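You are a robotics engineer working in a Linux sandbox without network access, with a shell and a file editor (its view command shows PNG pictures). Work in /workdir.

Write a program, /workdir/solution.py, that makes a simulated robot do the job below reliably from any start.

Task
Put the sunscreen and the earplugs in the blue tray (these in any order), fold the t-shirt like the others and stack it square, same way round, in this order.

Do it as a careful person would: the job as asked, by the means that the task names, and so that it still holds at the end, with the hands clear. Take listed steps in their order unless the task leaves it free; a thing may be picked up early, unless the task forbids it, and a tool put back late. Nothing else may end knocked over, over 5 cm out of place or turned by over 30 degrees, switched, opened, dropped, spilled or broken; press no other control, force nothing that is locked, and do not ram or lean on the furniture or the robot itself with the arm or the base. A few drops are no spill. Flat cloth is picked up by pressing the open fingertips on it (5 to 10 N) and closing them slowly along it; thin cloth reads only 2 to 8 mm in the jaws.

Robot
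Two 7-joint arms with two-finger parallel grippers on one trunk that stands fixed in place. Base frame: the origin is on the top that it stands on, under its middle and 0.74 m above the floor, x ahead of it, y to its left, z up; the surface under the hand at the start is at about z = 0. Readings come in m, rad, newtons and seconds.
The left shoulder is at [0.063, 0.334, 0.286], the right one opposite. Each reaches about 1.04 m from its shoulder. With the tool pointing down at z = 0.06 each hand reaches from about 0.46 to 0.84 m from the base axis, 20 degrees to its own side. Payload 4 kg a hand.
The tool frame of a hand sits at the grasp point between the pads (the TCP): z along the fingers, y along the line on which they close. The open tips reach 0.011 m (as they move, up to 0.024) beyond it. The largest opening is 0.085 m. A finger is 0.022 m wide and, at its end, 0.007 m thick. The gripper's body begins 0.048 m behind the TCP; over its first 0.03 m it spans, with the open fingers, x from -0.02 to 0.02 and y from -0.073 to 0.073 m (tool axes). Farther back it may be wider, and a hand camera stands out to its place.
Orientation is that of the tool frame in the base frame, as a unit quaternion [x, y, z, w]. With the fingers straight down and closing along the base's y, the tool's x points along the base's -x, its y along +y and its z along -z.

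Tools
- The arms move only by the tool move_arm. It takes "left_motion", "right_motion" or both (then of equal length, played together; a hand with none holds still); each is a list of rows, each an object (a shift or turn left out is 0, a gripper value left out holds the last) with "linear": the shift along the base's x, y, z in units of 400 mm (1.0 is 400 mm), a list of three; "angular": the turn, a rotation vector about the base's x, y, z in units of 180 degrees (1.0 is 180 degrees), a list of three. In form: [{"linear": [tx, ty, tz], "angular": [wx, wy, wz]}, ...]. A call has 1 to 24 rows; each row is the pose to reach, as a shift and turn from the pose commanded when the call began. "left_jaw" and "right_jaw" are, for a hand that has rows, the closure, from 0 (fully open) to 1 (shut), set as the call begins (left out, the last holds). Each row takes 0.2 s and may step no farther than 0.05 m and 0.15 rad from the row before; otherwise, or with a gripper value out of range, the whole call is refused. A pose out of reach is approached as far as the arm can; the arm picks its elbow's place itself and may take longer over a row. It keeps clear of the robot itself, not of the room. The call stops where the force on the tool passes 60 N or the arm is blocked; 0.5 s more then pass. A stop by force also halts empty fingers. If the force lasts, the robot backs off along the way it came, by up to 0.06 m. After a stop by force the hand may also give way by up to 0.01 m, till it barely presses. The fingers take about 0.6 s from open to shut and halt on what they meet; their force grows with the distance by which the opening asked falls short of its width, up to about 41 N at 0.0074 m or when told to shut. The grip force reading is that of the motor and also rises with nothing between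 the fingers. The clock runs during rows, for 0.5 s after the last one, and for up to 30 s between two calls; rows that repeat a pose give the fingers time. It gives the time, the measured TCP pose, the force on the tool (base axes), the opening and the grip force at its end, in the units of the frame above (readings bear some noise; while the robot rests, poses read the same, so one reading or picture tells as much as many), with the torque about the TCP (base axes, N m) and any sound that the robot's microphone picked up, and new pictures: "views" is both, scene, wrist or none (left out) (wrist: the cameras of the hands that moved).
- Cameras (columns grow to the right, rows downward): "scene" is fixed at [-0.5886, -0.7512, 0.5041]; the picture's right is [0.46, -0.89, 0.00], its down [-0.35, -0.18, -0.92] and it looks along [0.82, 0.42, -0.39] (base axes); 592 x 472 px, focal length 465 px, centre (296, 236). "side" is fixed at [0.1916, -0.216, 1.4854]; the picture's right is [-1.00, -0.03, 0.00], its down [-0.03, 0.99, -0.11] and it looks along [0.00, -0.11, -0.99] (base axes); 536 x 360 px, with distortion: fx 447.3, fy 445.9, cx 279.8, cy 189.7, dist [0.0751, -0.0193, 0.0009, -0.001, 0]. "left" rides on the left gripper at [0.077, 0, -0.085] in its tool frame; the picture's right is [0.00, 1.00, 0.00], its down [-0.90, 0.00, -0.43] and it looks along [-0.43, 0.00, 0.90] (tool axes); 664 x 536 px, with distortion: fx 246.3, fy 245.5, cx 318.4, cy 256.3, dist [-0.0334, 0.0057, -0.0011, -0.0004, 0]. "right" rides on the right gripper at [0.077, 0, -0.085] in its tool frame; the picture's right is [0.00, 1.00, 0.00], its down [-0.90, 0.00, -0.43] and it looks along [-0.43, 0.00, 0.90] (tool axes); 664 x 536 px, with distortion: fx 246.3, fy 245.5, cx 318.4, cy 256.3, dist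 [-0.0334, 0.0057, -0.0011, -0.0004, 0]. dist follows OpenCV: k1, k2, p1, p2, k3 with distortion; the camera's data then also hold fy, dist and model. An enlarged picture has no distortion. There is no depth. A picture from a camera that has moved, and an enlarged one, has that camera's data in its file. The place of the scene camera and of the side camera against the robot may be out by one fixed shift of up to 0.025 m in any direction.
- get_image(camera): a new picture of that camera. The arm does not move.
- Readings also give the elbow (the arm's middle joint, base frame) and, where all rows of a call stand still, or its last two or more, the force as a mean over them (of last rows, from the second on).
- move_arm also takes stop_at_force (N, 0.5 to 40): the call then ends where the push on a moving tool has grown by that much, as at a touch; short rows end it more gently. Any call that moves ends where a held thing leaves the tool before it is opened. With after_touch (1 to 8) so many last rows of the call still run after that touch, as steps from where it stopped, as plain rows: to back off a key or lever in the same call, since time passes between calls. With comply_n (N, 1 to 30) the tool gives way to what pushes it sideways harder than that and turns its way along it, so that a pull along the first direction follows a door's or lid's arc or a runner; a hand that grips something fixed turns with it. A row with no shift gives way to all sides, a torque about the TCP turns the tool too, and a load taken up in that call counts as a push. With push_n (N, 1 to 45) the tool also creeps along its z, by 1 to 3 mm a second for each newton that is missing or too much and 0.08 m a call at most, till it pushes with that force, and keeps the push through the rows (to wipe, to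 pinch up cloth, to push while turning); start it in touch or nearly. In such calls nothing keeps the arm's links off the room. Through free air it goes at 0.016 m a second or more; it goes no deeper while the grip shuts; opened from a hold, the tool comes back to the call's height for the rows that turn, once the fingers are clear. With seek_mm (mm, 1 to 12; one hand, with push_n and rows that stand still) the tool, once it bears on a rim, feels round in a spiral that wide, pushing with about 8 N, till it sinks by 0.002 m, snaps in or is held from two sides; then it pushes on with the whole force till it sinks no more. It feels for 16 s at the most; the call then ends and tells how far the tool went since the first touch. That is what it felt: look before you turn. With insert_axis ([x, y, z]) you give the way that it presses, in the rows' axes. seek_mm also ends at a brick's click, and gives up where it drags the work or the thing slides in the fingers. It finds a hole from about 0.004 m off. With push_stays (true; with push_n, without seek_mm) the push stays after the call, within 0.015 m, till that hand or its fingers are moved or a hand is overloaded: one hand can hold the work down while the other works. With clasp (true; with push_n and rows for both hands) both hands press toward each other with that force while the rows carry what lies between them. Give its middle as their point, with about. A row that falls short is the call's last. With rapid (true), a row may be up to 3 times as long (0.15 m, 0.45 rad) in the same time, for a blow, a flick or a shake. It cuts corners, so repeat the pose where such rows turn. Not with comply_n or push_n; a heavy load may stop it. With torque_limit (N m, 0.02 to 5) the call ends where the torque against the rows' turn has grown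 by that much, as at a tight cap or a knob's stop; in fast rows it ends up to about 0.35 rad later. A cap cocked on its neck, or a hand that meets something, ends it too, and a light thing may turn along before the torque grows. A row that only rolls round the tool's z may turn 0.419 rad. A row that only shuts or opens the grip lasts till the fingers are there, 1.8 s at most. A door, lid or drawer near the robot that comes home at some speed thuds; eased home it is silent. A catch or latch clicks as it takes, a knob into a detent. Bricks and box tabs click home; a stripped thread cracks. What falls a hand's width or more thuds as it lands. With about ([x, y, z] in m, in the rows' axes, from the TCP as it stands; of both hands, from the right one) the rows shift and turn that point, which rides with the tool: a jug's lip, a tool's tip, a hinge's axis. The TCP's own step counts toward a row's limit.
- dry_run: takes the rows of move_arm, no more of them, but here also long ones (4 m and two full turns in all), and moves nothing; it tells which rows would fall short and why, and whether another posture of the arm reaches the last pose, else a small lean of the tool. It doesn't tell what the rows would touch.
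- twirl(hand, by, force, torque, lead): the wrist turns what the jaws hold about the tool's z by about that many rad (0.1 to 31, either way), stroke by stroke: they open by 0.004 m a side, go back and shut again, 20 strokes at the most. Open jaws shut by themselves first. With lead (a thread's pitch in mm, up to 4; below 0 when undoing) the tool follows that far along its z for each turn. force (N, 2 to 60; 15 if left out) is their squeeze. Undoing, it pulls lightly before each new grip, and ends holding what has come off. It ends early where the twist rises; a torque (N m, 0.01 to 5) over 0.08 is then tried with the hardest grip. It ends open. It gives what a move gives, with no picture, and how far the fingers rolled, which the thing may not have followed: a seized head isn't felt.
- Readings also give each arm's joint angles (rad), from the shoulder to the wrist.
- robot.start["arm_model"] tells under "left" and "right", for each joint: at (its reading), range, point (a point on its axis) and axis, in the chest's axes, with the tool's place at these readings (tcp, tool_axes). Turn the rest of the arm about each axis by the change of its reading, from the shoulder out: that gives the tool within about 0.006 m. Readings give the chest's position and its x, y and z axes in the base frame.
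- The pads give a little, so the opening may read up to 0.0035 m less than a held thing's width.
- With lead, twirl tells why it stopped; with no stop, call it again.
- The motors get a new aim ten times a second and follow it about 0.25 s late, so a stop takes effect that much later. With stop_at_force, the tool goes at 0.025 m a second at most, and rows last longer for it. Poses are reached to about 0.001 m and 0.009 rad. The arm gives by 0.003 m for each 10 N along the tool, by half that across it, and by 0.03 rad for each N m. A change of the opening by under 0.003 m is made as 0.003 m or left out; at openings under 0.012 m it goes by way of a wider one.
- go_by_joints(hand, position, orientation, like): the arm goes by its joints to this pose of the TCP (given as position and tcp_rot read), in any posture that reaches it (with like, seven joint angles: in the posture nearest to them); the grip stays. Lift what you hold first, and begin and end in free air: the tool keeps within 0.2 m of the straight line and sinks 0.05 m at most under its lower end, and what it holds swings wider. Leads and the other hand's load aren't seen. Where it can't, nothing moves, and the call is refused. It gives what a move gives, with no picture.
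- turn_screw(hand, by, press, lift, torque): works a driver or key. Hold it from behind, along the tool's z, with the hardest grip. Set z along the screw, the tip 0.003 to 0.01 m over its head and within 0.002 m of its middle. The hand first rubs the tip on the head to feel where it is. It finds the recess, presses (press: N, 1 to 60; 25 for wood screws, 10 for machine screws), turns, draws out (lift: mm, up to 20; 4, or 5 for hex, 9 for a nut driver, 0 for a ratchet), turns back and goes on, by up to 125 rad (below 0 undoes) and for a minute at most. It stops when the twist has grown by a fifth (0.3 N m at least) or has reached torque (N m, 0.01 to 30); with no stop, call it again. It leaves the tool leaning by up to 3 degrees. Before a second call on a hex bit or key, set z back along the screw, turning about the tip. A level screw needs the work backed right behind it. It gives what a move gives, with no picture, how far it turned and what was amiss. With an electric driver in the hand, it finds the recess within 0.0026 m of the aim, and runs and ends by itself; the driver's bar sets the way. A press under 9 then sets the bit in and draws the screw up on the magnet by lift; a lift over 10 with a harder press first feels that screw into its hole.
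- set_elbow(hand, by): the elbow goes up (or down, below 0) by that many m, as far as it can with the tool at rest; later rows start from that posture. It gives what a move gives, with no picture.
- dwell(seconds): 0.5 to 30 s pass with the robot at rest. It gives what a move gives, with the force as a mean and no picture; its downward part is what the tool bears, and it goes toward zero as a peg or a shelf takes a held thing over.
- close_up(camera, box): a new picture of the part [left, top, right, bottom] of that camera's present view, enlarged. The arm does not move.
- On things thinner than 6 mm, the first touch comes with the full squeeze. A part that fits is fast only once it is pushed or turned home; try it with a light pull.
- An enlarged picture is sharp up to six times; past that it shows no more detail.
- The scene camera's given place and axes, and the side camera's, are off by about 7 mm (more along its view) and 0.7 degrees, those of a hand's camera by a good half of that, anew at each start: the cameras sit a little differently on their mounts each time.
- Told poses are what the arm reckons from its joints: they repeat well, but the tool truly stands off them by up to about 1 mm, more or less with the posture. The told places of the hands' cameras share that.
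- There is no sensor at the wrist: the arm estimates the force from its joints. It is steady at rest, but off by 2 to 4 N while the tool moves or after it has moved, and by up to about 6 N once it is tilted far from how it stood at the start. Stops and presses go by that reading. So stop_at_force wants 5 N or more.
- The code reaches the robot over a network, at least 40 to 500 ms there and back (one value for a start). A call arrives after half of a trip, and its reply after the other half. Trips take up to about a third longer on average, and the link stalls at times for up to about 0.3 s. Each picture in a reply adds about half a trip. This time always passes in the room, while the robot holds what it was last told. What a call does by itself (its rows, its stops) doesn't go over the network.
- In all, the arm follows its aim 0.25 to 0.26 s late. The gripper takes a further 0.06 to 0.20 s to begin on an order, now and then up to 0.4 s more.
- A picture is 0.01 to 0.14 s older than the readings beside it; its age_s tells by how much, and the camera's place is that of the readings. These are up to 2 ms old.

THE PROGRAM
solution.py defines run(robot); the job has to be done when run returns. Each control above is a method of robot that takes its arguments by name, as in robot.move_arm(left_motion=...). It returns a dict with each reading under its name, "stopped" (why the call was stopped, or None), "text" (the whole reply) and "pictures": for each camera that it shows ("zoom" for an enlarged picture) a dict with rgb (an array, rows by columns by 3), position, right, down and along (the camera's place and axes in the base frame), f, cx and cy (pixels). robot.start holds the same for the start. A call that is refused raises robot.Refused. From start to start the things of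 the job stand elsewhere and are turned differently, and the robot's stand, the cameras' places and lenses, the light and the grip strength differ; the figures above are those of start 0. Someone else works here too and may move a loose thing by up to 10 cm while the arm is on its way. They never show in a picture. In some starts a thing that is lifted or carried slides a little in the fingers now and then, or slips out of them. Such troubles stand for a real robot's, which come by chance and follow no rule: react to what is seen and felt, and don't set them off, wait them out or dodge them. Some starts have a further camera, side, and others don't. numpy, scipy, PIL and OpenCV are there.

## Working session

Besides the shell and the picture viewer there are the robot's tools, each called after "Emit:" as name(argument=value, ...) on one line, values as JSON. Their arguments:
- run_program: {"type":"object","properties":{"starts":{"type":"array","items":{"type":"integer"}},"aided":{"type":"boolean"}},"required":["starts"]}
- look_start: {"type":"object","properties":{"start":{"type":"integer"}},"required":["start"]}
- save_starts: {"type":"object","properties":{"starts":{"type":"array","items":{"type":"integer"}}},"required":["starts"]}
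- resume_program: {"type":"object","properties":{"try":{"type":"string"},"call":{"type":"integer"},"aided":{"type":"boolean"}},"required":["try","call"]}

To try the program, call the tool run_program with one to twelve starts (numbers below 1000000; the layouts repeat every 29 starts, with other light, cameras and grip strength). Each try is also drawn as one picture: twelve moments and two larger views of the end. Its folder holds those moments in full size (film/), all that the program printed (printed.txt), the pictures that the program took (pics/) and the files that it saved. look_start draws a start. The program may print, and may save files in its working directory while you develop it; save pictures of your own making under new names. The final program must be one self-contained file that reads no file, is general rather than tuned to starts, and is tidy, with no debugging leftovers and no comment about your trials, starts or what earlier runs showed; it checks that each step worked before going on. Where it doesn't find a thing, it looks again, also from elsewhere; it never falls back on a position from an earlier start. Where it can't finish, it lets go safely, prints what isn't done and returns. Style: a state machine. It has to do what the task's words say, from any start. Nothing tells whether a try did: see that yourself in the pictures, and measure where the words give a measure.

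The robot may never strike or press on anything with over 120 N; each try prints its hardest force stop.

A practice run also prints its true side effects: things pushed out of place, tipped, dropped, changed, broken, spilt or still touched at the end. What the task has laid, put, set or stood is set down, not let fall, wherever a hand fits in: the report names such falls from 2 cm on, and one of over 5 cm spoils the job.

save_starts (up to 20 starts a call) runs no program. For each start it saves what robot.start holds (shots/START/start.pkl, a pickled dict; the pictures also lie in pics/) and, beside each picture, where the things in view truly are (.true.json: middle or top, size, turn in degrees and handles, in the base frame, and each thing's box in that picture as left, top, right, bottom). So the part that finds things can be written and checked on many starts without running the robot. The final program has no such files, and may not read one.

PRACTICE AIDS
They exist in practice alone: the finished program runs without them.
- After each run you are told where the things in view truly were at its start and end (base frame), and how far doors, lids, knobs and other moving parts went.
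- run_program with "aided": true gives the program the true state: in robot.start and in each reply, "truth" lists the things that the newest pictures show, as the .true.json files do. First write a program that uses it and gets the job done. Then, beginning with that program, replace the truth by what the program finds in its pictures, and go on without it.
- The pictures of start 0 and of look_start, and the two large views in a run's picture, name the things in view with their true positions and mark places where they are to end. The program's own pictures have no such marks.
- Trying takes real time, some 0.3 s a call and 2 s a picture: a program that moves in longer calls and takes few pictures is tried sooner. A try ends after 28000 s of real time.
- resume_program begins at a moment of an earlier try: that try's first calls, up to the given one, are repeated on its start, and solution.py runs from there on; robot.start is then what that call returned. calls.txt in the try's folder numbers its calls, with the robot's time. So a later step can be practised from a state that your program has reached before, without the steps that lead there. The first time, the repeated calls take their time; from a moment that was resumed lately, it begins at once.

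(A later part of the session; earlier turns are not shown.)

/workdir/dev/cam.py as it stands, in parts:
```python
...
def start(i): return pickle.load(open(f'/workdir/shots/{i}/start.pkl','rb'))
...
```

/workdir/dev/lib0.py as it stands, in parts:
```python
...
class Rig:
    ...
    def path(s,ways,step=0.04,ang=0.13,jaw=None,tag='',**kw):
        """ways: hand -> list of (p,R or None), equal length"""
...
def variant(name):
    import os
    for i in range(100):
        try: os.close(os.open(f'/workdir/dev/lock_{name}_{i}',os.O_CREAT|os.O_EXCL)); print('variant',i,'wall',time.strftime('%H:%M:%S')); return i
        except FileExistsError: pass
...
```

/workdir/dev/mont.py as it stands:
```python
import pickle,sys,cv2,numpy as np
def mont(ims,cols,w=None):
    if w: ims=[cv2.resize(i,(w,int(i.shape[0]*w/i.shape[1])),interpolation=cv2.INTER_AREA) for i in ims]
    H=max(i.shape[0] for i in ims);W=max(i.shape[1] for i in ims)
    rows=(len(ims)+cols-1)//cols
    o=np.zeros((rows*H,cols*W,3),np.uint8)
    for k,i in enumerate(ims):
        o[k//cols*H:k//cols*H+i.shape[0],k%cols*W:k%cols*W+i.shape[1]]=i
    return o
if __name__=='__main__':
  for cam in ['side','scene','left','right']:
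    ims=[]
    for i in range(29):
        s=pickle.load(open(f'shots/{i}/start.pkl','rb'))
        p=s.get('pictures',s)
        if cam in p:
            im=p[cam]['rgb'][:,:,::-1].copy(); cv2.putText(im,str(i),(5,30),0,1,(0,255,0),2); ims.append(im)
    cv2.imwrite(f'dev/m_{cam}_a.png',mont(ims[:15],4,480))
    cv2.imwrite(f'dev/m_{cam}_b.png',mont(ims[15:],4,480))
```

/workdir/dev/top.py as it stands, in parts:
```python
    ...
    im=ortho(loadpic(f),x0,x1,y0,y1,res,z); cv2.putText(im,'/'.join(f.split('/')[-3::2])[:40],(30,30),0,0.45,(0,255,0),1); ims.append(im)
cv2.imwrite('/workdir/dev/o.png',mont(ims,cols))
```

Emit:
run_program(starts=[19,48,77,106,135,164,193,222,251,280,309,338], aided=true)

```text
start 19: the program ran to its end; ended at 22 s after 9 calls; force stops 0; side effects: site tee is still touched; picture: runs/006_start19/film.png
truly, at the start (base frame, m): sunscreen middle [0.114, 0.041, 0.056], turned 114.0 degrees; blue tray top [0.44, -0.43, 0.004], turned 90.0 degrees; earplugs middle [-0.006, -0.23, 0.023], turned -112.0 degrees; orange t-shirt middle [0.413, 0.034, 0.011], its own corners (two of the hem, then the upper outer ends) [[0.65, -0.242, 0.002], [0.612, 0.234, 0.001], [0.286, 0.397, 0.009], [0.34, -0.291, 0.001]], the middle of its top edge [0.215, 0.062, 0.002], 65% lying open; blue tray middle [0.44, -0.43, 0.02], turned 90.0 degrees
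truly, at the end (base frame, m): sunscreen middle [0.114, 0.041, 0.056], turned 114.0 degrees; blue tray top [0.44, -0.43, 0.004], turned 90.0 degrees; earplugs middle [-0.006, -0.23, 0.023], turned -112.0 degrees; orange t-shirt middle [0.405, 0.028, 0.078], its own corners (two of the hem, then the upper outer ends) [[0.571, -0.242, 0.275], [0.531, 0.222, 0.278], [0.297, 0.388, 0.009], [0.34, -0.291, 0.001]], the middle of its top edge [0.215, 0.061, 0.002], 54% lying open; blue tray middle [0.44, -0.43, 0.02], turned 90.0 degrees
variant 9 wall 23:41:05
('seam', 50, 7, 8, 0, 1)
[1 t=2.8 w=4]  | l [0.5, 0.15, 0.25] F[0.9, 0.6, 1.3] o85.1 g0 | r [0.5, -0.3, 0.25] F[-1.3, -0.1, 1.1] o85.1 g0 
[2 t=6.4 w=9] above | l [0.596, 0.225, 0.09] F[-1.3, 0.0, -0.3] o50.5 g0 | r [0.633, -0.235, 0.09] F[-1.3, 0.9, 0.0] o50.5 g0 
[3 t=7.7 w=17] near | l [0.597, 0.225, 0.031] F[-0.4, 1.6, 0.7] o50.5 g0 | r [0.633, -0.235, 0.031] F[0.0, -0.6, 1.1] o50.2 g0 
[4 t=9.7 w=56] press | l [0.598, 0.224, 0.023] F[-1.7, -0.9, 7.6] o51.3 g2 | r [0.634, -0.235, 0.023] F[-2.2, -0.5, 5.3] o50.9 g1 
[5 t=16.0 w=183] close | l [0.598, 0.223, 0.027] F[2.5, -0.2, 6.6] o6.1 g5 | r [0.636, -0.231, 0.026] F[1.3, 4.0, 6.9] o2.7 g21 
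[8 t=18.9 w=240] lift | l [0.564, 0.223, 0.146] F[-1.1, -1.8, -1.8] o4.2 g20 | r [0.6, -0.239, 0.143] F[-1.4, 3.1, -1.5] o2.7 g21 
[9 t=21.3 w=271] lift | l [0.515, 0.219, 0.295] F[0.4, -2.7, -1.7] o4.2 g21 | r [0.554, -0.242, 0.3] F[-0.7, 4.1, -1.9] o2.7 g22

start 48: the program ran to its end; ended at 24 s after 12 calls; force stops 0; side effects: site tee is still touched; picture: runs/006_start48/film.png
truly, at the start (base frame, m): sunscreen middle [0.114, 0.041, 0.056], turned 114.0 degrees; blue tray top [0.44, -0.43, 0.004], turned 90.0 degrees; earplugs middle [-0.006, -0.23, 0.023], turned -112.0 degrees; orange t-shirt middle [0.413, 0.034, 0.011], its own corners (two of the hem, then the upper outer ends) [[0.65, -0.242, 0.002], [0.612, 0.234, 0.001], [0.286, 0.397, 0.009], [0.34, -0.291, 0.001]], the middle of its top edge [0.215, 0.062, 0.002], 65% lying open; blue tray middle [0.44, -0.43, 0.02], turned 90.0 degrees
truly, at the end (base frame, m): sunscreen middle [0.114, 0.041, 0.056], turned 114.0 degrees; blue tray top [0.44, -0.43, 0.004], turned 90.0 degrees; earplugs middle [-0.006, -0.23, 0.023], turned -112.0 degrees; orange t-shirt middle [0.409, 0.03, 0.07], its own corners (two of the hem, then the upper outer ends) [[0.574, -0.128, 0.21], [0.573, 0.141, 0.193], [0.292, 0.392, 0.009], [0.34, -0.291, 0.001]], the middle of its top edge [0.215, 0.062, 0.002], 53% lying open; blue tray middle [0.44, -0.43, 0.02], turned 90.0 degrees
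variant 5 wall 23:40:18
('top', 50, 8, 16, 0, 4)
[1 t=2.7 w=4]  | l [0.5, 0.15, 0.25] F[-0.1, -1.9, -0.9] o85.0 g0 | r [0.5, -0.3, 0.25] F[-0.1, 1.0, 0.0] o85.0 g0 
[2 t=6.2 w=8] above | l [0.604, 0.136, 0.09] F[0.6, -2.1, 0.1] o50.3 g0 | r [0.626, -0.147, 0.09] F[-1.2, 1.0, -1.4] o49.9 g0 
[3 t=7.4 w=18] near | l [0.603, 0.136, 0.032] F[0.5, -3.2, -0.3] o50.3 g0 | r [0.626, -0.147, 0.031] F[-0.9, 0.5, -1.3] o49.9 g0 
[4 t=9.3 w=56] press | l [0.604, 0.135, 0.023] F[-1.8, -2.0, 7.3] o50.7 g1 | r [0.627, -0.147, 0.023] F[-2.7, 1.1, 8.3] o50.3 g1 
[5 t=10.9 w=88] close | l [0.606, 0.135, 0.025] F[-0.2, -2.4, 8.7] o35.9 g2 | r [0.628, -0.146, 0.025] F[-1.4, 0.4, 8.8] o37.8 g2 
[6 t=12.2 w=116] close | l [0.606, 0.134, 0.026] F[0.1, -4.2, 9.6] o24.2 g2 | r [0.628, -0.145, 0.026] F[-0.5, 1.8, 9.1] o24.2 g2 
[7 t=13.8 w=154] close | l [0.605, 0.134, 0.027] F[0.8, -4.6, 7.5] o12.5 g4 | r [0.628, -0.145, 0.026] F[-1.1, 1.4, 8.4] o10.9 g3 
[8 t=19.5 w=311] close | l [0.605, 0.132, 0.027] F[1.2, -6.1, 8.6] o3.9 g41 | r [0.628, -0.144, 0.027] F[-0.5, 1.3, 7.8] o4.7 g12 
[11 t=21.9 w=370] lift | l [0.571, 0.134, 0.145] F[0.1, -7.9, -0.5] o3.9 g41 | r [0.593, -0.148, 0.143] F[-0.7, 7.4, 0.8] o4.7 g11 
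[12 t=23.8 w=397] lift | l [0.522, 0.129, 0.294] F[0.9, -9.1, -0.8] o3.9 g40 | r [0.546, -0.153, 0.3] F[-0.5, 7.0, -1.9] o4.7 g12

start 77: the program ran to its end; ended at 17 s after 9 calls; force stops 0; side effects: site tee is still touched; picture: runs/006_start77/film.png
truly, at the start (base frame, m): sunscreen middle [0.114, 0.041, 0.056], turned 114.0 degrees; blue tray top [0.44, -0.43, 0.004], turned 90.0 degrees; earplugs middle [-0.006, -0.23, 0.023], turned -112.0 degrees; orange t-shirt middle [0.413, 0.034, 0.011], its own corners (two of the hem, then the upper outer ends) [[0.65, -0.242, 0.002], [0.612, 0.234, 0.001], [0.286, 0.397, 0.009], [0.34, -0.291, 0.001]], the middle of its top edge [0.215, 0.062, 0.002], 65% lying open; blue tray middle [0.44, -0.43, 0.02], turned 90.0 degrees
truly, at the end (base frame, m): sunscreen middle [0.114, 0.041, 0.056], turned 114.0 degrees; blue tray top [0.44, -0.43, 0.004], turned 90.0 degrees; earplugs middle [-0.006, -0.23, 0.023], turned -112.0 degrees; orange t-shirt middle [0.409, 0.039, 0.06], its own corners (two of the hem, then the upper outer ends) [[0.565, -0.118, 0.24], [0.566, 0.154, 0.211], [0.287, 0.397, 0.009], [0.34, -0.291, 0.001]], the middle of its top edge [0.215, 0.062, 0.002], 53% lying open; blue tray middle [0.44, -0.43, 0.02], turned 90.0 degrees
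variant 7 wall 23:41:03
('edge', 36, 7, 7, 0, 1)
[1 t=2.7 w=3]  | l [0.5, 0.151, 0.25] F[0.2, -1.0, 2.1] o85.2 g0 | r [0.5, -0.3, 0.25] F[0.5, 0.1, 0.6] o85.2 g0 
[2 t=5.5 w=7] above | l [0.613, 0.136, 0.091] F[0.1, -1.1, 0.7] o36.4 g0 | r [0.635, -0.146, 0.09] F[-0.5, 0.5, -0.1] o35.6 g0 
[3 t=6.8 w=16] near | l [0.612, 0.136, 0.032] F[1.2, 0.0, 1.4] o36.4 g0 | r [0.636, -0.146, 0.032] F[0.3, -0.4, 0.4] o35.6 g0 
[4 t=8.7 w=53] press | l [0.612, 0.136, 0.026] F[0.6, 0.6, 6.0] o36.4 g0 | r [0.636, -0.146, 0.026] F[-0.5, -0.4, 6.8] o36.0 g1 
[5 t=11.4 w=117] close | l [0.614, 0.136, 0.027] F[1.5, -0.6, 6.5] o4.4 g22 | r [0.636, -0.146, 0.027] F[-1.5, 0.2, 7.0] o2.8 g22 
[8 t=14.7 w=195] lift | l [0.582, 0.136, 0.145] F[0.5, -1.3, 1.9] o4.0 g22 | r [0.604, -0.148, 0.146] F[-0.6, -0.6, -0.3] o2.8 g22 
[9 t=16.7 w=232] lift | l [0.532, 0.132, 0.295] F[0.2, -1.4, 1.0] o4.0 g22 | r [0.555, -0.152, 0.296] F[-1.3, 0.3, 0.9] o2.8 g22

start 106: the program ran to its end; ended at 18 s after 9 calls; force stops 0; side effects: site tee is still touched; picture: runs/006_start106/film.png
truly, at the start (base frame, m): sunscreen middle [0.114, 0.041, 0.056], turned 114.0 degrees; blue tray top [0.44, -0.43, 0.004], turned 90.0 degrees; earplugs middle [-0.006, -0.23, 0.023], turned -112.0 degrees; orange t-shirt middle [0.413, 0.034, 0.011], its own corners (two of the hem, then the upper outer ends) [[0.65, -0.242, 0.002], [0.612, 0.234, 0.001], [0.286, 0.397, 0.009], [0.34, -0.291, 0.001]], the middle of its top edge [0.215, 0.062, 0.002], 65% lying open; blue tray middle [0.44, -0.43, 0.02], turned 90.0 degrees
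truly, at the end (base frame, m): sunscreen middle [0.114, 0.041, 0.056], turned 114.0 degrees; blue tray top [0.44, -0.43, 0.004], turned 90.0 degrees; earplugs middle [-0.006, -0.23, 0.023], turned -112.0 degrees; orange t-shirt middle [0.409, 0.04, 0.06], its own corners (two of the hem, then the upper outer ends) [[0.562, -0.113, 0.225], [0.581, 0.159, 0.218], [0.286, 0.397, 0.009], [0.34, -0.291, 0.001]], the middle of its top edge [0.215, 0.062, 0.002], 54% lying open; blue tray middle [0.44, -0.43, 0.02], turned 90.0 degrees
variant 8 wall 23:41:04
('edge', 50, 10, 5, 12, 1)
[1 t=2.7 w=4]  | l [0.5, 0.15, 0.25] F[1.4, 0.6, 2.2] o85.3 g0 | r [0.5, -0.299, 0.25] F[-1.1, 0.7, -0.1] o85.3 g0 
[2 t=4.6 w=7] above | l [0.615, 0.137, 0.089] F[0.2, 0.2, -0.7] o50.5 g0 | r [0.638, -0.145, 0.09] F[-2.7, 0.9, 0.6] o50.5 g0 
[3 t=5.8 w=16] near | l [0.615, 0.137, 0.03] F[0.1, -0.4, -2.8] o50.5 g0 | r [0.637, -0.146, 0.031] F[-1.4, 2.1, -0.3] o50.5 g0 
[4 t=7.8 w=53] press | l [0.614, 0.136, 0.022] F[1.9, 0.1, 3.0] o52.0 g2 | r [0.638, -0.146, 0.025] F[0.3, 1.5, 8.9] o51.2 g2 
[5 t=13.7 w=185] close | l [0.614, 0.134, 0.027] F[-4.1, -0.5, 9.8] o4.5 g7 | r [0.637, -0.146, 0.025] F[1.8, 1.3, 10.3] o2.0 g37 
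[8 t=16.0 w=234] lift | l [0.583, 0.136, 0.141] F[0.5, 2.9, -2.7] o4.5 g7 | r [0.604, -0.149, 0.144] F[-1.3, 1.3, 0.5] o2.0 g37 
[9 t=17.9 w=263] lift | l [0.535, 0.131, 0.301] F[-0.3, 2.4, -1.5] o4.5 g7 | r [0.559, -0.151, 0.3] F[-1.3, 1.5, -0.7] o2.0 g37

start 135: the program ran to its end; ended at 19 s after 9 calls; force stops 0; side effects: site tee is still touched; picture: runs/006_start135/film.png
truly, at the start (base frame, m): sunscreen middle [0.114, 0.041, 0.056], turned 114.0 degrees; blue tray top [0.44, -0.43, 0.004], turned 90.0 degrees; earplugs middle [-0.006, -0.23, 0.023], turned -112.0 degrees; orange t-shirt middle [0.413, 0.034, 0.011], its own corners (two of the hem, then the upper outer ends) [[0.65, -0.242, 0.002], [0.612, 0.234, 0.001], [0.286, 0.397, 0.009], [0.34, -0.291, 0.001]], the middle of its top edge [0.215, 0.062, 0.002], 65% lying open; blue tray middle [0.44, -0.43, 0.02], turned 90.0 degrees; padlock middle [0.08, -0.17, 0.008], turned -93.0 degrees
truly, at the end (base frame, m): sunscreen middle [0.114, 0.041, 0.056], turned 114.0 degrees; blue tray top [0.44, -0.43, 0.004], turned 90.0 degrees; earplugs middle [-0.006, -0.23, 0.023], turned -112.0 degrees; orange t-shirt middle [0.405, 0.037, 0.066], its own corners (two of the hem, then the upper outer ends) [[0.573, -0.1, 0.213], [0.546, 0.129, 0.185], [0.288, 0.395, 0.009], [0.34, -0.291, 0.001]], the middle of its top edge [0.215, 0.062, 0.002], 52% lying open; blue tray middle [0.44, -0.43, 0.02], turned 90.0 degrees
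variant 2 wall 23:40:16
('top', 35, 15, 16, 0, 1)
[1 t=3.4 w=5]  | l [0.5, 0.15, 0.25] F[0.4, -0.4, 0.1] o85.2 g0 | r [0.5, -0.301, 0.25] F[0.3, -1.0, 1.2] o85.2 g0 
[2 t=7.3 w=10] above | l [0.604, 0.135, 0.091] F[0.2, 0.6, 0.1] o34.4 g0 | r [0.626, -0.147, 0.091] F[-0.3, -0.8, -0.6] o35.2 g0 
[3 t=8.3 w=18] near | l [0.604, 0.136, 0.032] F[0.2, 1.1, -0.1] o34.4 g0 | r [0.626, -0.147, 0.032] F[0.2, -0.7, 1.8] o35.2 g0 
[4 t=10.1 w=54] press | l [0.605, 0.136, 0.025] F[-3.6, 2.3, 14.9] o34.8 g1 | r [0.627, -0.147, 0.025] F[-2.5, -2.5, 15.6] o35.6 g2 
[5 t=15.7 w=179] close | l [0.607, 0.134, 0.026] F[2.2, -0.3, 15.3] o4.4 g5 | r [0.629, -0.145, 0.026] F[-1.5, 0.8, 15.4] o7.6 g4 
[8 t=17.6 w=225] lift | l [0.57, 0.134, 0.14] F[0.9, -0.2, 1.3] o2.8 g32 | r [0.593, -0.15, 0.139] F[-0.2, 2.9, -0.5] o2.4 g27 
[9 t=19.1 w=253] lift | l [0.524, 0.131, 0.301] F[-0.2, -1.7, 1.6] o2.8 g32 | r [0.547, -0.153, 0.3] F[0.6, 0.3, -0.5] o2.4 g26

start 164: the program ran to its end; ended at 20 s after 7 calls; force stops 0; side effects: tee pile was pushed out of place; picture: runs/006_start164/film.png
truly, at the start (base frame, m): sunscreen middle [0.114, 0.041, 0.056], turned 114.0 degrees; blue tray top [0.44, -0.43, 0.004], turned 90.0 degrees; earplugs middle [-0.006, -0.23, 0.023], turned -112.0 degrees; orange t-shirt middle [0.413, 0.034, 0.011], its own corners (two of the hem, then the upper outer ends) [[0.65, -0.242, 0.002], [0.612, 0.234, 0.001], [0.286, 0.397, 0.009], [0.34, -0.291, 0.001]], the middle of its top edge [0.215, 0.062, 0.002], 65% lying open; blue tray middle [0.44, -0.43, 0.02], turned 90.0 degrees
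truly, at the end (base frame, m): sunscreen middle [0.114, 0.041, 0.056], turned 114.0 degrees; blue tray top [0.44, -0.43, 0.004], turned 90.0 degrees; earplugs middle [-0.006, -0.23, 0.023], turned -112.0 degrees; orange t-shirt middle [0.412, 0.034, 0.011], its own corners (two of the hem, then the upper outer ends) [[0.65, -0.242, 0.002], [0.612, 0.234, 0.001], [0.281, 0.395, 0.009], [0.34, -0.291, 0.001]], the middle of its top edge [0.215, 0.062, 0.002], 65% lying open; blue tray middle [0.44, -0.43, 0.02], turned 90.0 degrees; folded orange t-shirt middle [0.453, 0.525, 0.029], turned 94.0 degrees; folded orange t-shirt middle [0.458, 0.532, 0.01], turned 91.0 degrees
variant 11 wall 23:41:06
[1 t=3.6 w=4]  | l [0.42, 0.3, 0.3] F[0.4, -1.3, -1.4] o85.3 g0 | r [0.351, -0.52, 0.348] F[0.2, 0.0, 0.1] o85.3 g0 
[2 t=7.1 w=11]  | l [0.451, 0.699, 0.401] F[-1.3, 0.2, -0.8] o85.3 g0 | r [0.351, -0.52, 0.348] F[0.0, -0.1, 0.1] o85.3 g0 
[3 t=9.3 w=14]  | l [0.43, 0.819, 0.15] F[1.4, -0.2, -0.4] o0.0 g35 | r [0.351, -0.52, 0.348] F[0.0, 0.1, -0.3] o85.3 g0 
[4 t=10.7 w=18]  | l [0.431, 0.799, 0.031] F[1.1, 1.3, -0.1] o0.0 g34 | r [0.351, -0.52, 0.348] F[0.0, 0.1, 0.0] o85.3 g0 
[5 t=16.1 w=49]  | l [0.432, 0.68, 0.032] F[0.0, 5.0, 2.8] o0.0 g34 | r [0.351, -0.52, 0.348] F[-0.1, 0.1, -0.1] o85.3 g0 
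[6 t=18.1 w=77]  | l [0.431, 0.709, 0.131] F[0.1, 1.1, -1.0] o0.0 g34 | r [0.351, -0.52, 0.348] F[0.0, 0.0, 0.0] o85.3 g0 
[7 t=20.0 w=81]  | l [0.449, 0.7, 0.4] F[-0.4, 1.3, -0.8] o0.0 g34 | r [0.351, -0.52, 0.348] F[-0.2, 0.0, 0.0] o85.3 g0

start 193: the program ran to its end; ended at 20 s after 9 calls; force stops 0; side effects: site tee is still touched; picture: runs/006_start193/film.png
truly, at the start (base frame, m): sunscreen middle [0.114, 0.041, 0.056], turned 114.0 degrees; blue tray top [0.44, -0.43, 0.004], turned 90.0 degrees; earplugs middle [-0.006, -0.23, 0.023], turned -112.0 degrees; orange t-shirt middle [0.413, 0.034, 0.011], its own corners (two of the hem, then the upper outer ends) [[0.65, -0.242, 0.002], [0.612, 0.234, 0.001], [0.286, 0.397, 0.009], [0.34, -0.291, 0.001]], the middle of its top edge [0.215, 0.062, 0.002], 65% lying open; blue tray middle [0.44, -0.43, 0.02], turned 90.0 degrees
truly, at the end (base frame, m): sunscreen middle [0.114, 0.041, 0.056], turned 114.0 degrees; blue tray top [0.44, -0.43, 0.004], turned 90.0 degrees; earplugs middle [-0.006, -0.23, 0.023], turned -112.0 degrees; orange t-shirt middle [0.409, 0.03, 0.066], its own corners (two of the hem, then the upper outer ends) [[0.611, -0.139, 0.232], [0.573, 0.117, 0.203], [0.29, 0.393, 0.009], [0.34, -0.291, 0.001]], the middle of its top edge [0.215, 0.062, 0.002], 54% lying open; blue tray middle [0.44, -0.43, 0.02], turned 90.0 degrees
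variant 10 wall 23:41:05
('top', 50, 8, 3, 0, 1)
[1 t=2.8 w=4]  | l [0.5, 0.15, 0.251] F[0.9, -0.9, -0.5] o85.3 g0 | r [0.5, -0.3, 0.25] F[-0.9, 1.3, 0.3] o85.3 g0 
[2 t=6.3 w=9] above | l [0.617, 0.137, 0.091] F[-0.2, -0.8, 0.2] o50.4 g0 | r [0.64, -0.145, 0.09] F[0.3, -0.4, 0.0] o50.0 g0 
[3 t=7.9 w=20] near | l [0.617, 0.137, 0.031] F[0.4, -1.1, -0.4] o50.4 g0 | r [0.639, -0.146, 0.031] F[-0.8, -0.3, -0.8] o50.4 g0 
[4 t=10.0 w=59] press | l [0.617, 0.137, 0.024] F[-2.4, 0.6, 8.4] o50.8 g1 | r [0.64, -0.145, 0.023] F[-1.6, -1.2, 7.9] o50.8 g1 
[5 t=13.3 w=139] close | l [0.618, 0.133, 0.028] F[1.3, -5.2, 7.6] o5.6 g14 | r [0.64, -0.141, 0.027] F[0.4, 4.3, 7.7] o4.3 g22 
[8 t=16.6 w=224] lift | l [0.584, 0.133, 0.144] F[1.0, -7.7, -1.2] o4.8 g23 | r [0.607, -0.147, 0.145] F[0.5, 6.9, 0.5] o4.3 g23 
[9 t=18.9 w=272] lift | l [0.537, 0.131, 0.299] F[1.1, -8.7, -1.0] o4.8 g24 | r [0.557, -0.151, 0.294] F[-0.3, 7.5, -0.4] o4.3 g22

start 222: the program ran to its end; ended at 16 s after 9 calls; force stops 0; side effects: site tee is still touched; picture: runs/006_start222/film.png
truly, at the start (base frame, m): sunscreen middle [0.114, 0.041, 0.056], turned 114.0 degrees; blue tray top [0.44, -0.43, 0.004], turned 90.0 degrees; earplugs middle [-0.006, -0.23, 0.023], turned -112.0 degrees; orange t-shirt middle [0.413, 0.034, 0.011], its own corners (two of the hem, then the upper outer ends) [[0.65, -0.242, 0.002], [0.612, 0.234, 0.001], [0.286, 0.397, 0.009], [0.34, -0.291, 0.001]], the middle of its top edge [0.215, 0.062, 0.002], 65% lying open; blue tray middle [0.44, -0.43, 0.02], turned 90.0 degrees
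truly, at the end (base frame, m): sunscreen middle [0.114, 0.041, 0.056], turned 114.0 degrees; blue tray top [0.44, -0.43, 0.004], turned 90.0 degrees; earplugs middle [-0.006, -0.23, 0.023], turned -112.0 degrees; orange t-shirt middle [0.412, 0.034, 0.067], its own corners (two of the hem, then the upper outer ends) [[0.607, -0.146, 0.265], [0.577, 0.163, 0.238], [0.29, 0.393, 0.009], [0.34, -0.291, 0.001]], the middle of its top edge [0.215, 0.062, 0.002], 53% lying open; blue tray middle [0.44, -0.43, 0.02], turned 90.0 degrees
variant 6 wall 23:41:00
('edge', 50, 7, 5, 0, 1)
[1 t=2.6 w=3]  | l [0.5, 0.15, 0.25] F[0.6, -1.4, 0.9] o85.2 g0 | r [0.5, -0.3, 0.25] F[0.0, -0.6, -1.1] o85.2 g0 
[2 t=4.6 w=6] above | l [0.615, 0.137, 0.09] F[1.0, 0.3, 0.9] o50.4 g0 | r [0.637, -0.145, 0.09] F[-0.5, -0.4, -0.6] o50.4 g0 
[3 t=5.5 w=11] near | l [0.614, 0.136, 0.031] F[0.3, 0.1, 1.5] o50.4 g0 | r [0.638, -0.146, 0.032] F[-1.3, -1.7, 2.0] o50.4 g0 
[4 t=7.3 w=42] press | l [0.615, 0.136, 0.023] F[0.2, 1.2, 4.0] o50.7 g1 | r [0.637, -0.146, 0.023] F[-0.1, -1.0, 3.7] o50.4 g0 
[5 t=12.9 w=150] close | l [0.616, 0.136, 0.026] F[0.6, -0.6, 6.4] o6.9 g8 | r [0.638, -0.145, 0.026] F[-0.6, 0.1, 6.3] o3.6 g27 
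[8 t=14.7 w=190] lift | l [0.584, 0.136, 0.145] F[0.5, -0.4, 0.2] o6.3 g8 | r [0.606, -0.149, 0.147] F[0.0, 1.0, -0.6] o3.6 g26 
[9 t=16.2 w=218] lift | l [0.534, 0.132, 0.295] F[1.8, 0.5, -1.3] o6.3 g7 | r [0.556, -0.153, 0.297] F[-1.2, -0.1, 0.3] o3.6 g27

start 251: the program ran to its end; ended at 15 s after 9 calls; force stops 0; side effects: site tee is still touched; picture: runs/006_start251/film.png
truly, at the start (base frame, m): sunscreen middle [0.114, 0.041, 0.056], turned 114.0 degrees; blue tray top [0.44, -0.43, 0.004], turned 90.0 degrees; earplugs middle [-0.006, -0.23, 0.023], turned -112.0 degrees; orange t-shirt middle [0.413, 0.034, 0.011], its own corners (two of the hem, then the upper outer ends) [[0.65, -0.242, 0.002], [0.612, 0.234, 0.001], [0.286, 0.397, 0.009], [0.34, -0.291, 0.001]], the middle of its top edge [0.215, 0.062, 0.002], 65% lying open; blue tray middle [0.44, -0.43, 0.02], turned 90.0 degrees
truly, at the end (base frame, m): sunscreen middle [0.114, 0.041, 0.056], turned 114.0 degrees; blue tray top [0.44, -0.43, 0.004], turned 90.0 degrees; earplugs middle [-0.006, -0.23, 0.023], turned -112.0 degrees; orange t-shirt middle [0.404, 0.031, 0.072], its own corners (two of the hem, then the upper outer ends) [[0.578, -0.125, 0.216], [0.552, 0.139, 0.186], [0.29, 0.393, 0.009], [0.34, -0.291, 0.001]], the middle of its top edge [0.215, 0.062, 0.002], 51% lying open; blue tray middle [0.44, -0.43, 0.02], turned 90.0 degrees
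variant 4 wall 23:40:17
('top', 45, 3, 16, 0, 1)
[1 t=2.9 w=4]  | l [0.5, 0.15, 0.25] F[-0.1, -0.8, -0.8] o85.3 g0 | r [0.5, -0.3, 0.25] F[1.8, 1.5, 0.4] o85.3 g0 
[2 t=6.1 w=9] above | l [0.604, 0.136, 0.09] F[-0.8, 1.4, 0.2] o45.4 g0 | r [0.626, -0.147, 0.09] F[1.4, -1.3, 1.4] o45.4 g0 
[3 t=7.2 w=19] near | l [0.604, 0.136, 0.031] F[0.4, -1.0, -0.2] o45.4 g0 | r [0.626, -0.147, 0.032] F[3.2, 0.6, -1.7] o45.4 g0 
[4 t=9.0 w=55] press | l [0.604, 0.136, 0.025] F[0.3, -1.1, 1.8] o45.7 g0 | r [0.626, -0.147, 0.025] F[2.4, 0.2, 3.2] o45.4 g0 
[5 t=11.6 w=121] close | l [0.604, 0.135, 0.027] F[-0.2, -3.1, 2.9] o3.2 g25 | r [0.627, -0.145, 0.027] F[1.4, 1.1, 3.5] o4.0 g33 
[8 t=13.5 w=194] lift | l [0.573, 0.134, 0.149] F[-1.7, -2.1, -0.1] o3.2 g25 | r [0.594, -0.15, 0.148] F[2.3, 2.2, -1.8] o4.0 g32 
[9 t=15.1 w=246] lift | l [0.523, 0.13, 0.3] F[0.1, -3.7, -1.1] o3.2 g26 | r [0.544, -0.154, 0.297] F[2.9, 2.6, -1.2] o4.0 g33

start 280: the program ran to its end; ended at 21 s after 9 calls; force stops 0; side effects: site tee is still touched; picture: runs/006_start280/film.png
truly, at the start (base frame, m): sunscreen middle [0.114, 0.041, 0.056], turned 114.0 degrees; blue tray top [0.44, -0.43, 0.004], turned 90.0 degrees; earplugs middle [-0.006, -0.23, 0.023], turned -112.0 degrees; orange t-shirt middle [0.413, 0.034, 0.011], its own corners (two of the hem, then the upper outer ends) [[0.65, -0.242, 0.002], [0.612, 0.234, 0.001], [0.286, 0.397, 0.009], [0.34, -0.291, 0.001]], the middle of its top edge [0.215, 0.062, 0.002], 65% lying open; blue tray middle [0.44, -0.43, 0.02], turned 90.0 degrees
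truly, at the end (base frame, m): sunscreen middle [0.114, 0.041, 0.056], turned 114.0 degrees; blue tray top [0.44, -0.43, 0.004], turned 90.0 degrees; earplugs middle [-0.006, -0.23, 0.023], turned -112.0 degrees; orange t-shirt middle [0.41, 0.025, 0.065], its own corners (two of the hem, then the upper outer ends) [[0.584, -0.182, 0.278], [0.581, 0.098, 0.239], [0.294, 0.394, 0.009], [0.34, -0.291, 0.001]], the middle of its top edge [0.215, 0.062, 0.002], 54% lying open; blue tray middle [0.44, -0.43, 0.02], turned 90.0 degrees
variant 1 wall 23:40:15
('top', 85, 10, 16, 0, 1)
[1 t=3.4 w=5]  | l [0.5, 0.15, 0.25] F[-1.0, -0.1, 0.3] o85.1 g0 | r [0.5, -0.301, 0.25] F[-1.1, 0.6, -1.6] o85.1 g0 
[2 t=6.7 w=9] above | l [0.604, 0.136, 0.09] F[-1.6, 0.2, -0.1] o85.1 g0 | r [0.627, -0.148, 0.09] F[0.7, 0.1, -1.2] o85.1 g0 
[3 t=8.5 w=15] near | l [0.604, 0.136, 0.031] F[-0.3, 0.6, 0.8] o85.1 g0 | r [0.627, -0.147, 0.032] F[0.4, -0.4, -0.7] o85.1 g0 
[4 t=10.4 w=51] press | l [0.604, 0.136, 0.014] F[-1.4, 0.7, 5.1] o85.1 g0 | r [0.628, -0.146, 0.012] F[-1.2, 0.0, 10.6] o85.5 g1 
[5 t=16.3 w=221] close | l [0.606, 0.128, 0.028] F[1.0, -9.2, 10.2] o7.2 g16 | r [0.628, -0.135, 0.028] F[1.3, 11.4, 10.2] o7.2 g22 
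[8 t=18.6 w=283] lift | l [0.571, 0.131, 0.142] F[1.3, -12.7, 0.0] o3.4 g30 | r [0.593, -0.15, 0.141] F[-0.9, 13.8, -1.0] o4.9 g30 
[9 t=20.4 w=324] lift | l [0.523, 0.13, 0.299] F[0.3, -15.7, -0.8] o3.4 g30 | r [0.546, -0.154, 0.299] F[0.7, 15.0, -1.4] o4.9 g29

start 309: the program ran to its end; ended at 19 s after 9 calls; force stops 0; side effects: site tee is still touched; picture: runs/006_start309/film.png
truly, at the start (base frame, m): sunscreen middle [0.114, 0.041, 0.056], turned 114.0 degrees; blue tray top [0.44, -0.43, 0.004], turned 90.0 degrees; earplugs middle [-0.006, -0.23, 0.023], turned -112.0 degrees; orange t-shirt middle [0.413, 0.034, 0.011], its own corners (two of the hem, then the upper outer ends) [[0.65, -0.242, 0.002], [0.612, 0.234, 0.001], [0.286, 0.397, 0.009], [0.34, -0.291, 0.001]], the middle of its top edge [0.215, 0.062, 0.002], 65% lying open; blue tray middle [0.44, -0.43, 0.02], turned 90.0 degrees; padlock middle [0.08, -0.17, 0.008], turned -93.0 degrees
truly, at the end (base frame, m): sunscreen middle [0.114, 0.041, 0.056], turned 114.0 degrees; blue tray top [0.44, -0.43, 0.004], turned 90.0 degrees; earplugs middle [-0.006, -0.23, 0.023], turned -112.0 degrees; orange t-shirt middle [0.41, 0.03, 0.073], its own corners (two of the hem, then the upper outer ends) [[0.586, -0.166, 0.222], [0.573, 0.116, 0.206], [0.293, 0.392, 0.009], [0.34, -0.291, 0.001]], the middle of its top edge [0.215, 0.062, 0.002], 52% lying open; blue tray middle [0.44, -0.43, 0.02], turned 90.0 degrees
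variant 0 wall 23:40:11
('top', 60, 7, 16, 0, 1)
[1 t=2.8 w=4]  | l [0.5, 0.15, 0.25] F[0.2, -0.9, 1.1] o85.1 g0 | r [0.5, -0.299, 0.25] F[-0.7, -0.6, -0.8] o85.1 g0 
[2 t=6.1 w=9] above | l [0.604, 0.135, 0.09] F[0.7, -0.8, 0.4] o60.4 g0 | r [0.626, -0.146, 0.09] F[0.2, -0.7, -0.6] o60.4 g0 
[3 t=7.1 w=15] near | l [0.604, 0.136, 0.031] F[-0.2, -0.4, 1.1] o60.4 g0 | r [0.627, -0.147, 0.031] F[0.1, -2.0, 0.6] o60.4 g0 
[4 t=8.9 w=49] press | l [0.604, 0.136, 0.021] F[-1.4, -0.8, 6.0] o60.8 g1 | r [0.627, -0.146, 0.021] F[-1.4, -1.5, 8.1] o60.8 g1 
[5 t=14.7 w=180] close | l [0.605, 0.131, 0.026] F[1.1, -5.8, 6.9] o4.2 g12 | r [0.628, -0.141, 0.027] F[0.3, 4.7, 7.7] o3.4 g41 
[8 t=16.8 w=236] lift | l [0.572, 0.131, 0.144] F[1.7, -8.3, -0.9] o4.2 g12 | r [0.594, -0.148, 0.144] F[-0.8, 7.5, -2.3] o3.4 g41 
[9 t=18.5 w=277] lift | l [0.524, 0.13, 0.299] F[0.5, -12.2, -1.9] o4.2 g13 | r [0.546, -0.153, 0.299] F[0.2, 9.1, -1.2] o3.4 g40

start 338: the program ran to its end; ended at 18 s after 9 calls; force stops 0; side effects: site tee is still touched; picture: runs/006_start338/film.png
truly, at the start (base frame, m): sunscreen middle [0.114, 0.041, 0.056], turned 114.0 degrees; blue tray top [0.44, -0.43, 0.004], turned 90.0 degrees; earplugs middle [-0.006, -0.23, 0.023], turned -112.0 degrees; orange t-shirt middle [0.413, 0.034, 0.011], its own corners (two of the hem, then the upper outer ends) [[0.65, -0.242, 0.002], [0.612, 0.234, 0.001], [0.286, 0.397, 0.009], [0.34, -0.291, 0.001]], the middle of its top edge [0.215, 0.062, 0.002], 65% lying open; blue tray middle [0.44, -0.43, 0.02], turned 90.0 degrees; padlock middle [0.08, -0.17, 0.008], turned -93.0 degrees
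truly, at the end (base frame, m): sunscreen middle [0.114, 0.041, 0.056], turned 114.0 degrees; blue tray top [0.44, -0.43, 0.004], turned 90.0 degrees; earplugs middle [-0.006, -0.23, 0.023], turned -112.0 degrees; orange t-shirt middle [0.409, 0.03, 0.075], its own corners (two of the hem, then the upper outer ends) [[0.595, -0.139, 0.243], [0.563, 0.124, 0.202], [0.294, 0.391, 0.009], [0.34, -0.291, 0.001]], the middle of its top edge [0.215, 0.062, 0.002], 53% lying open; blue tray middle [0.44, -0.43, 0.02], turned 90.0 degrees
variant 3 wall 23:40:17
('top', 60, 22, 16, 0, 1)
[1 t=3.4 w=5]  | l [0.5, 0.149, 0.25] F[-0.3, -0.1, -1.0] o85.3 g0 | r [0.5, -0.3, 0.251] F[-2.6, -0.8, 1.8] o85.3 g0 
[2 t=7.5 w=10] above | l [0.603, 0.136, 0.09] F[0.9, -0.2, -0.4] o60.5 g0 | r [0.626, -0.147, 0.09] F[-3.3, -1.1, 0.5] o60.1 g0 
[3 t=9.2 w=23] near | l [0.604, 0.136, 0.03] F[0.4, 0.6, 0.2] o60.5 g0 | r [0.626, -0.146, 0.031] F[-0.2, -0.4, 0.9] o60.1 g0 
[4 t=11.1 w=59] press | l [0.606, 0.135, 0.021] F[-5.5, 1.0, 20.6] o61.9 g6 | r [0.628, -0.145, 0.02] F[-7.0, -3.2, 20.8] o61.9 g6 
[5 t=14.6 w=153] close | l [0.61, 0.131, 0.026] F[0.7, -1.3, 21.8] o3.6 g40 | r [0.632, -0.139, 0.026] F[0.5, 1.9, 22.0] o4.7 g39 
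[8 t=16.6 w=209] lift | l [0.567, 0.13, 0.134] F[1.1, -10.0, -1.1] o3.6 g40 | r [0.59, -0.147, 0.134] F[-0.8, 9.8, -1.4] o4.3 g40 
[9 t=18.2 w=243] lift | l [0.523, 0.129, 0.299] F[0.5, -13.0, -1.8] o3.6 g40 | r [0.546, -0.152, 0.298] F[-1.2, 13.3, -2.7] o4.3 g40
```

```bash
cd /workdir; cat > dev/vv.py <<'E'
import sys,glob,cv2,re
sys.path.insert(0,'/workdir/dev')
from mont import mont
# usage: vv.py run cols width crop(l,t,r,b or -) cam:index ...   (runs sorted by variant)
def runs(run):
    out=[]
    for d in glob.glob(f'/workdir/runs/{run}_*'):
        try: t=open(d+'/printed.txt').read()
        except Exception: t=''
        m=re.search(r'variant (\d+)',t); out.append((int(m.group(1)) if m else 0,int(re.findall(r'start(\d+)',d)[0]) if 'start' in d else 0,d))
    return sorted(out)
if __name__=='__main__':
    run,cols,w,crop=sys.argv[1],int(sys.argv[2]),int(sys.argv[3]),sys.argv[4]; ims=[]
    for k,s,d in runs(run):
        for a in sys.argv[5:]:
            c,i=a.split(':'); fs=sorted(glob.glob(f'{d}/pics/*_{c}.png'))
            try: im=cv2.imread(fs[int(i)])
            except IndexError: continue
            if crop!='-': l,t,r,b=map(int,crop.split(',')); im=im[t:b,l:r]
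            im=cv2.resize(im,(w,int(im.shape[0]*w/im.shape[1])),interpolation=cv2.INTER_AREA)
            cv2.putText(im,f'v{k} s{s} {a}',(5,15),0,0.5,(0,255,0),1); ims.append(im)
    cv2.imwrite('/workdir/dev/o.png',mont(ims,cols))
E
python3 dev/vv.py 006 4 480 - scene:-1
```

```text
(no output)
```

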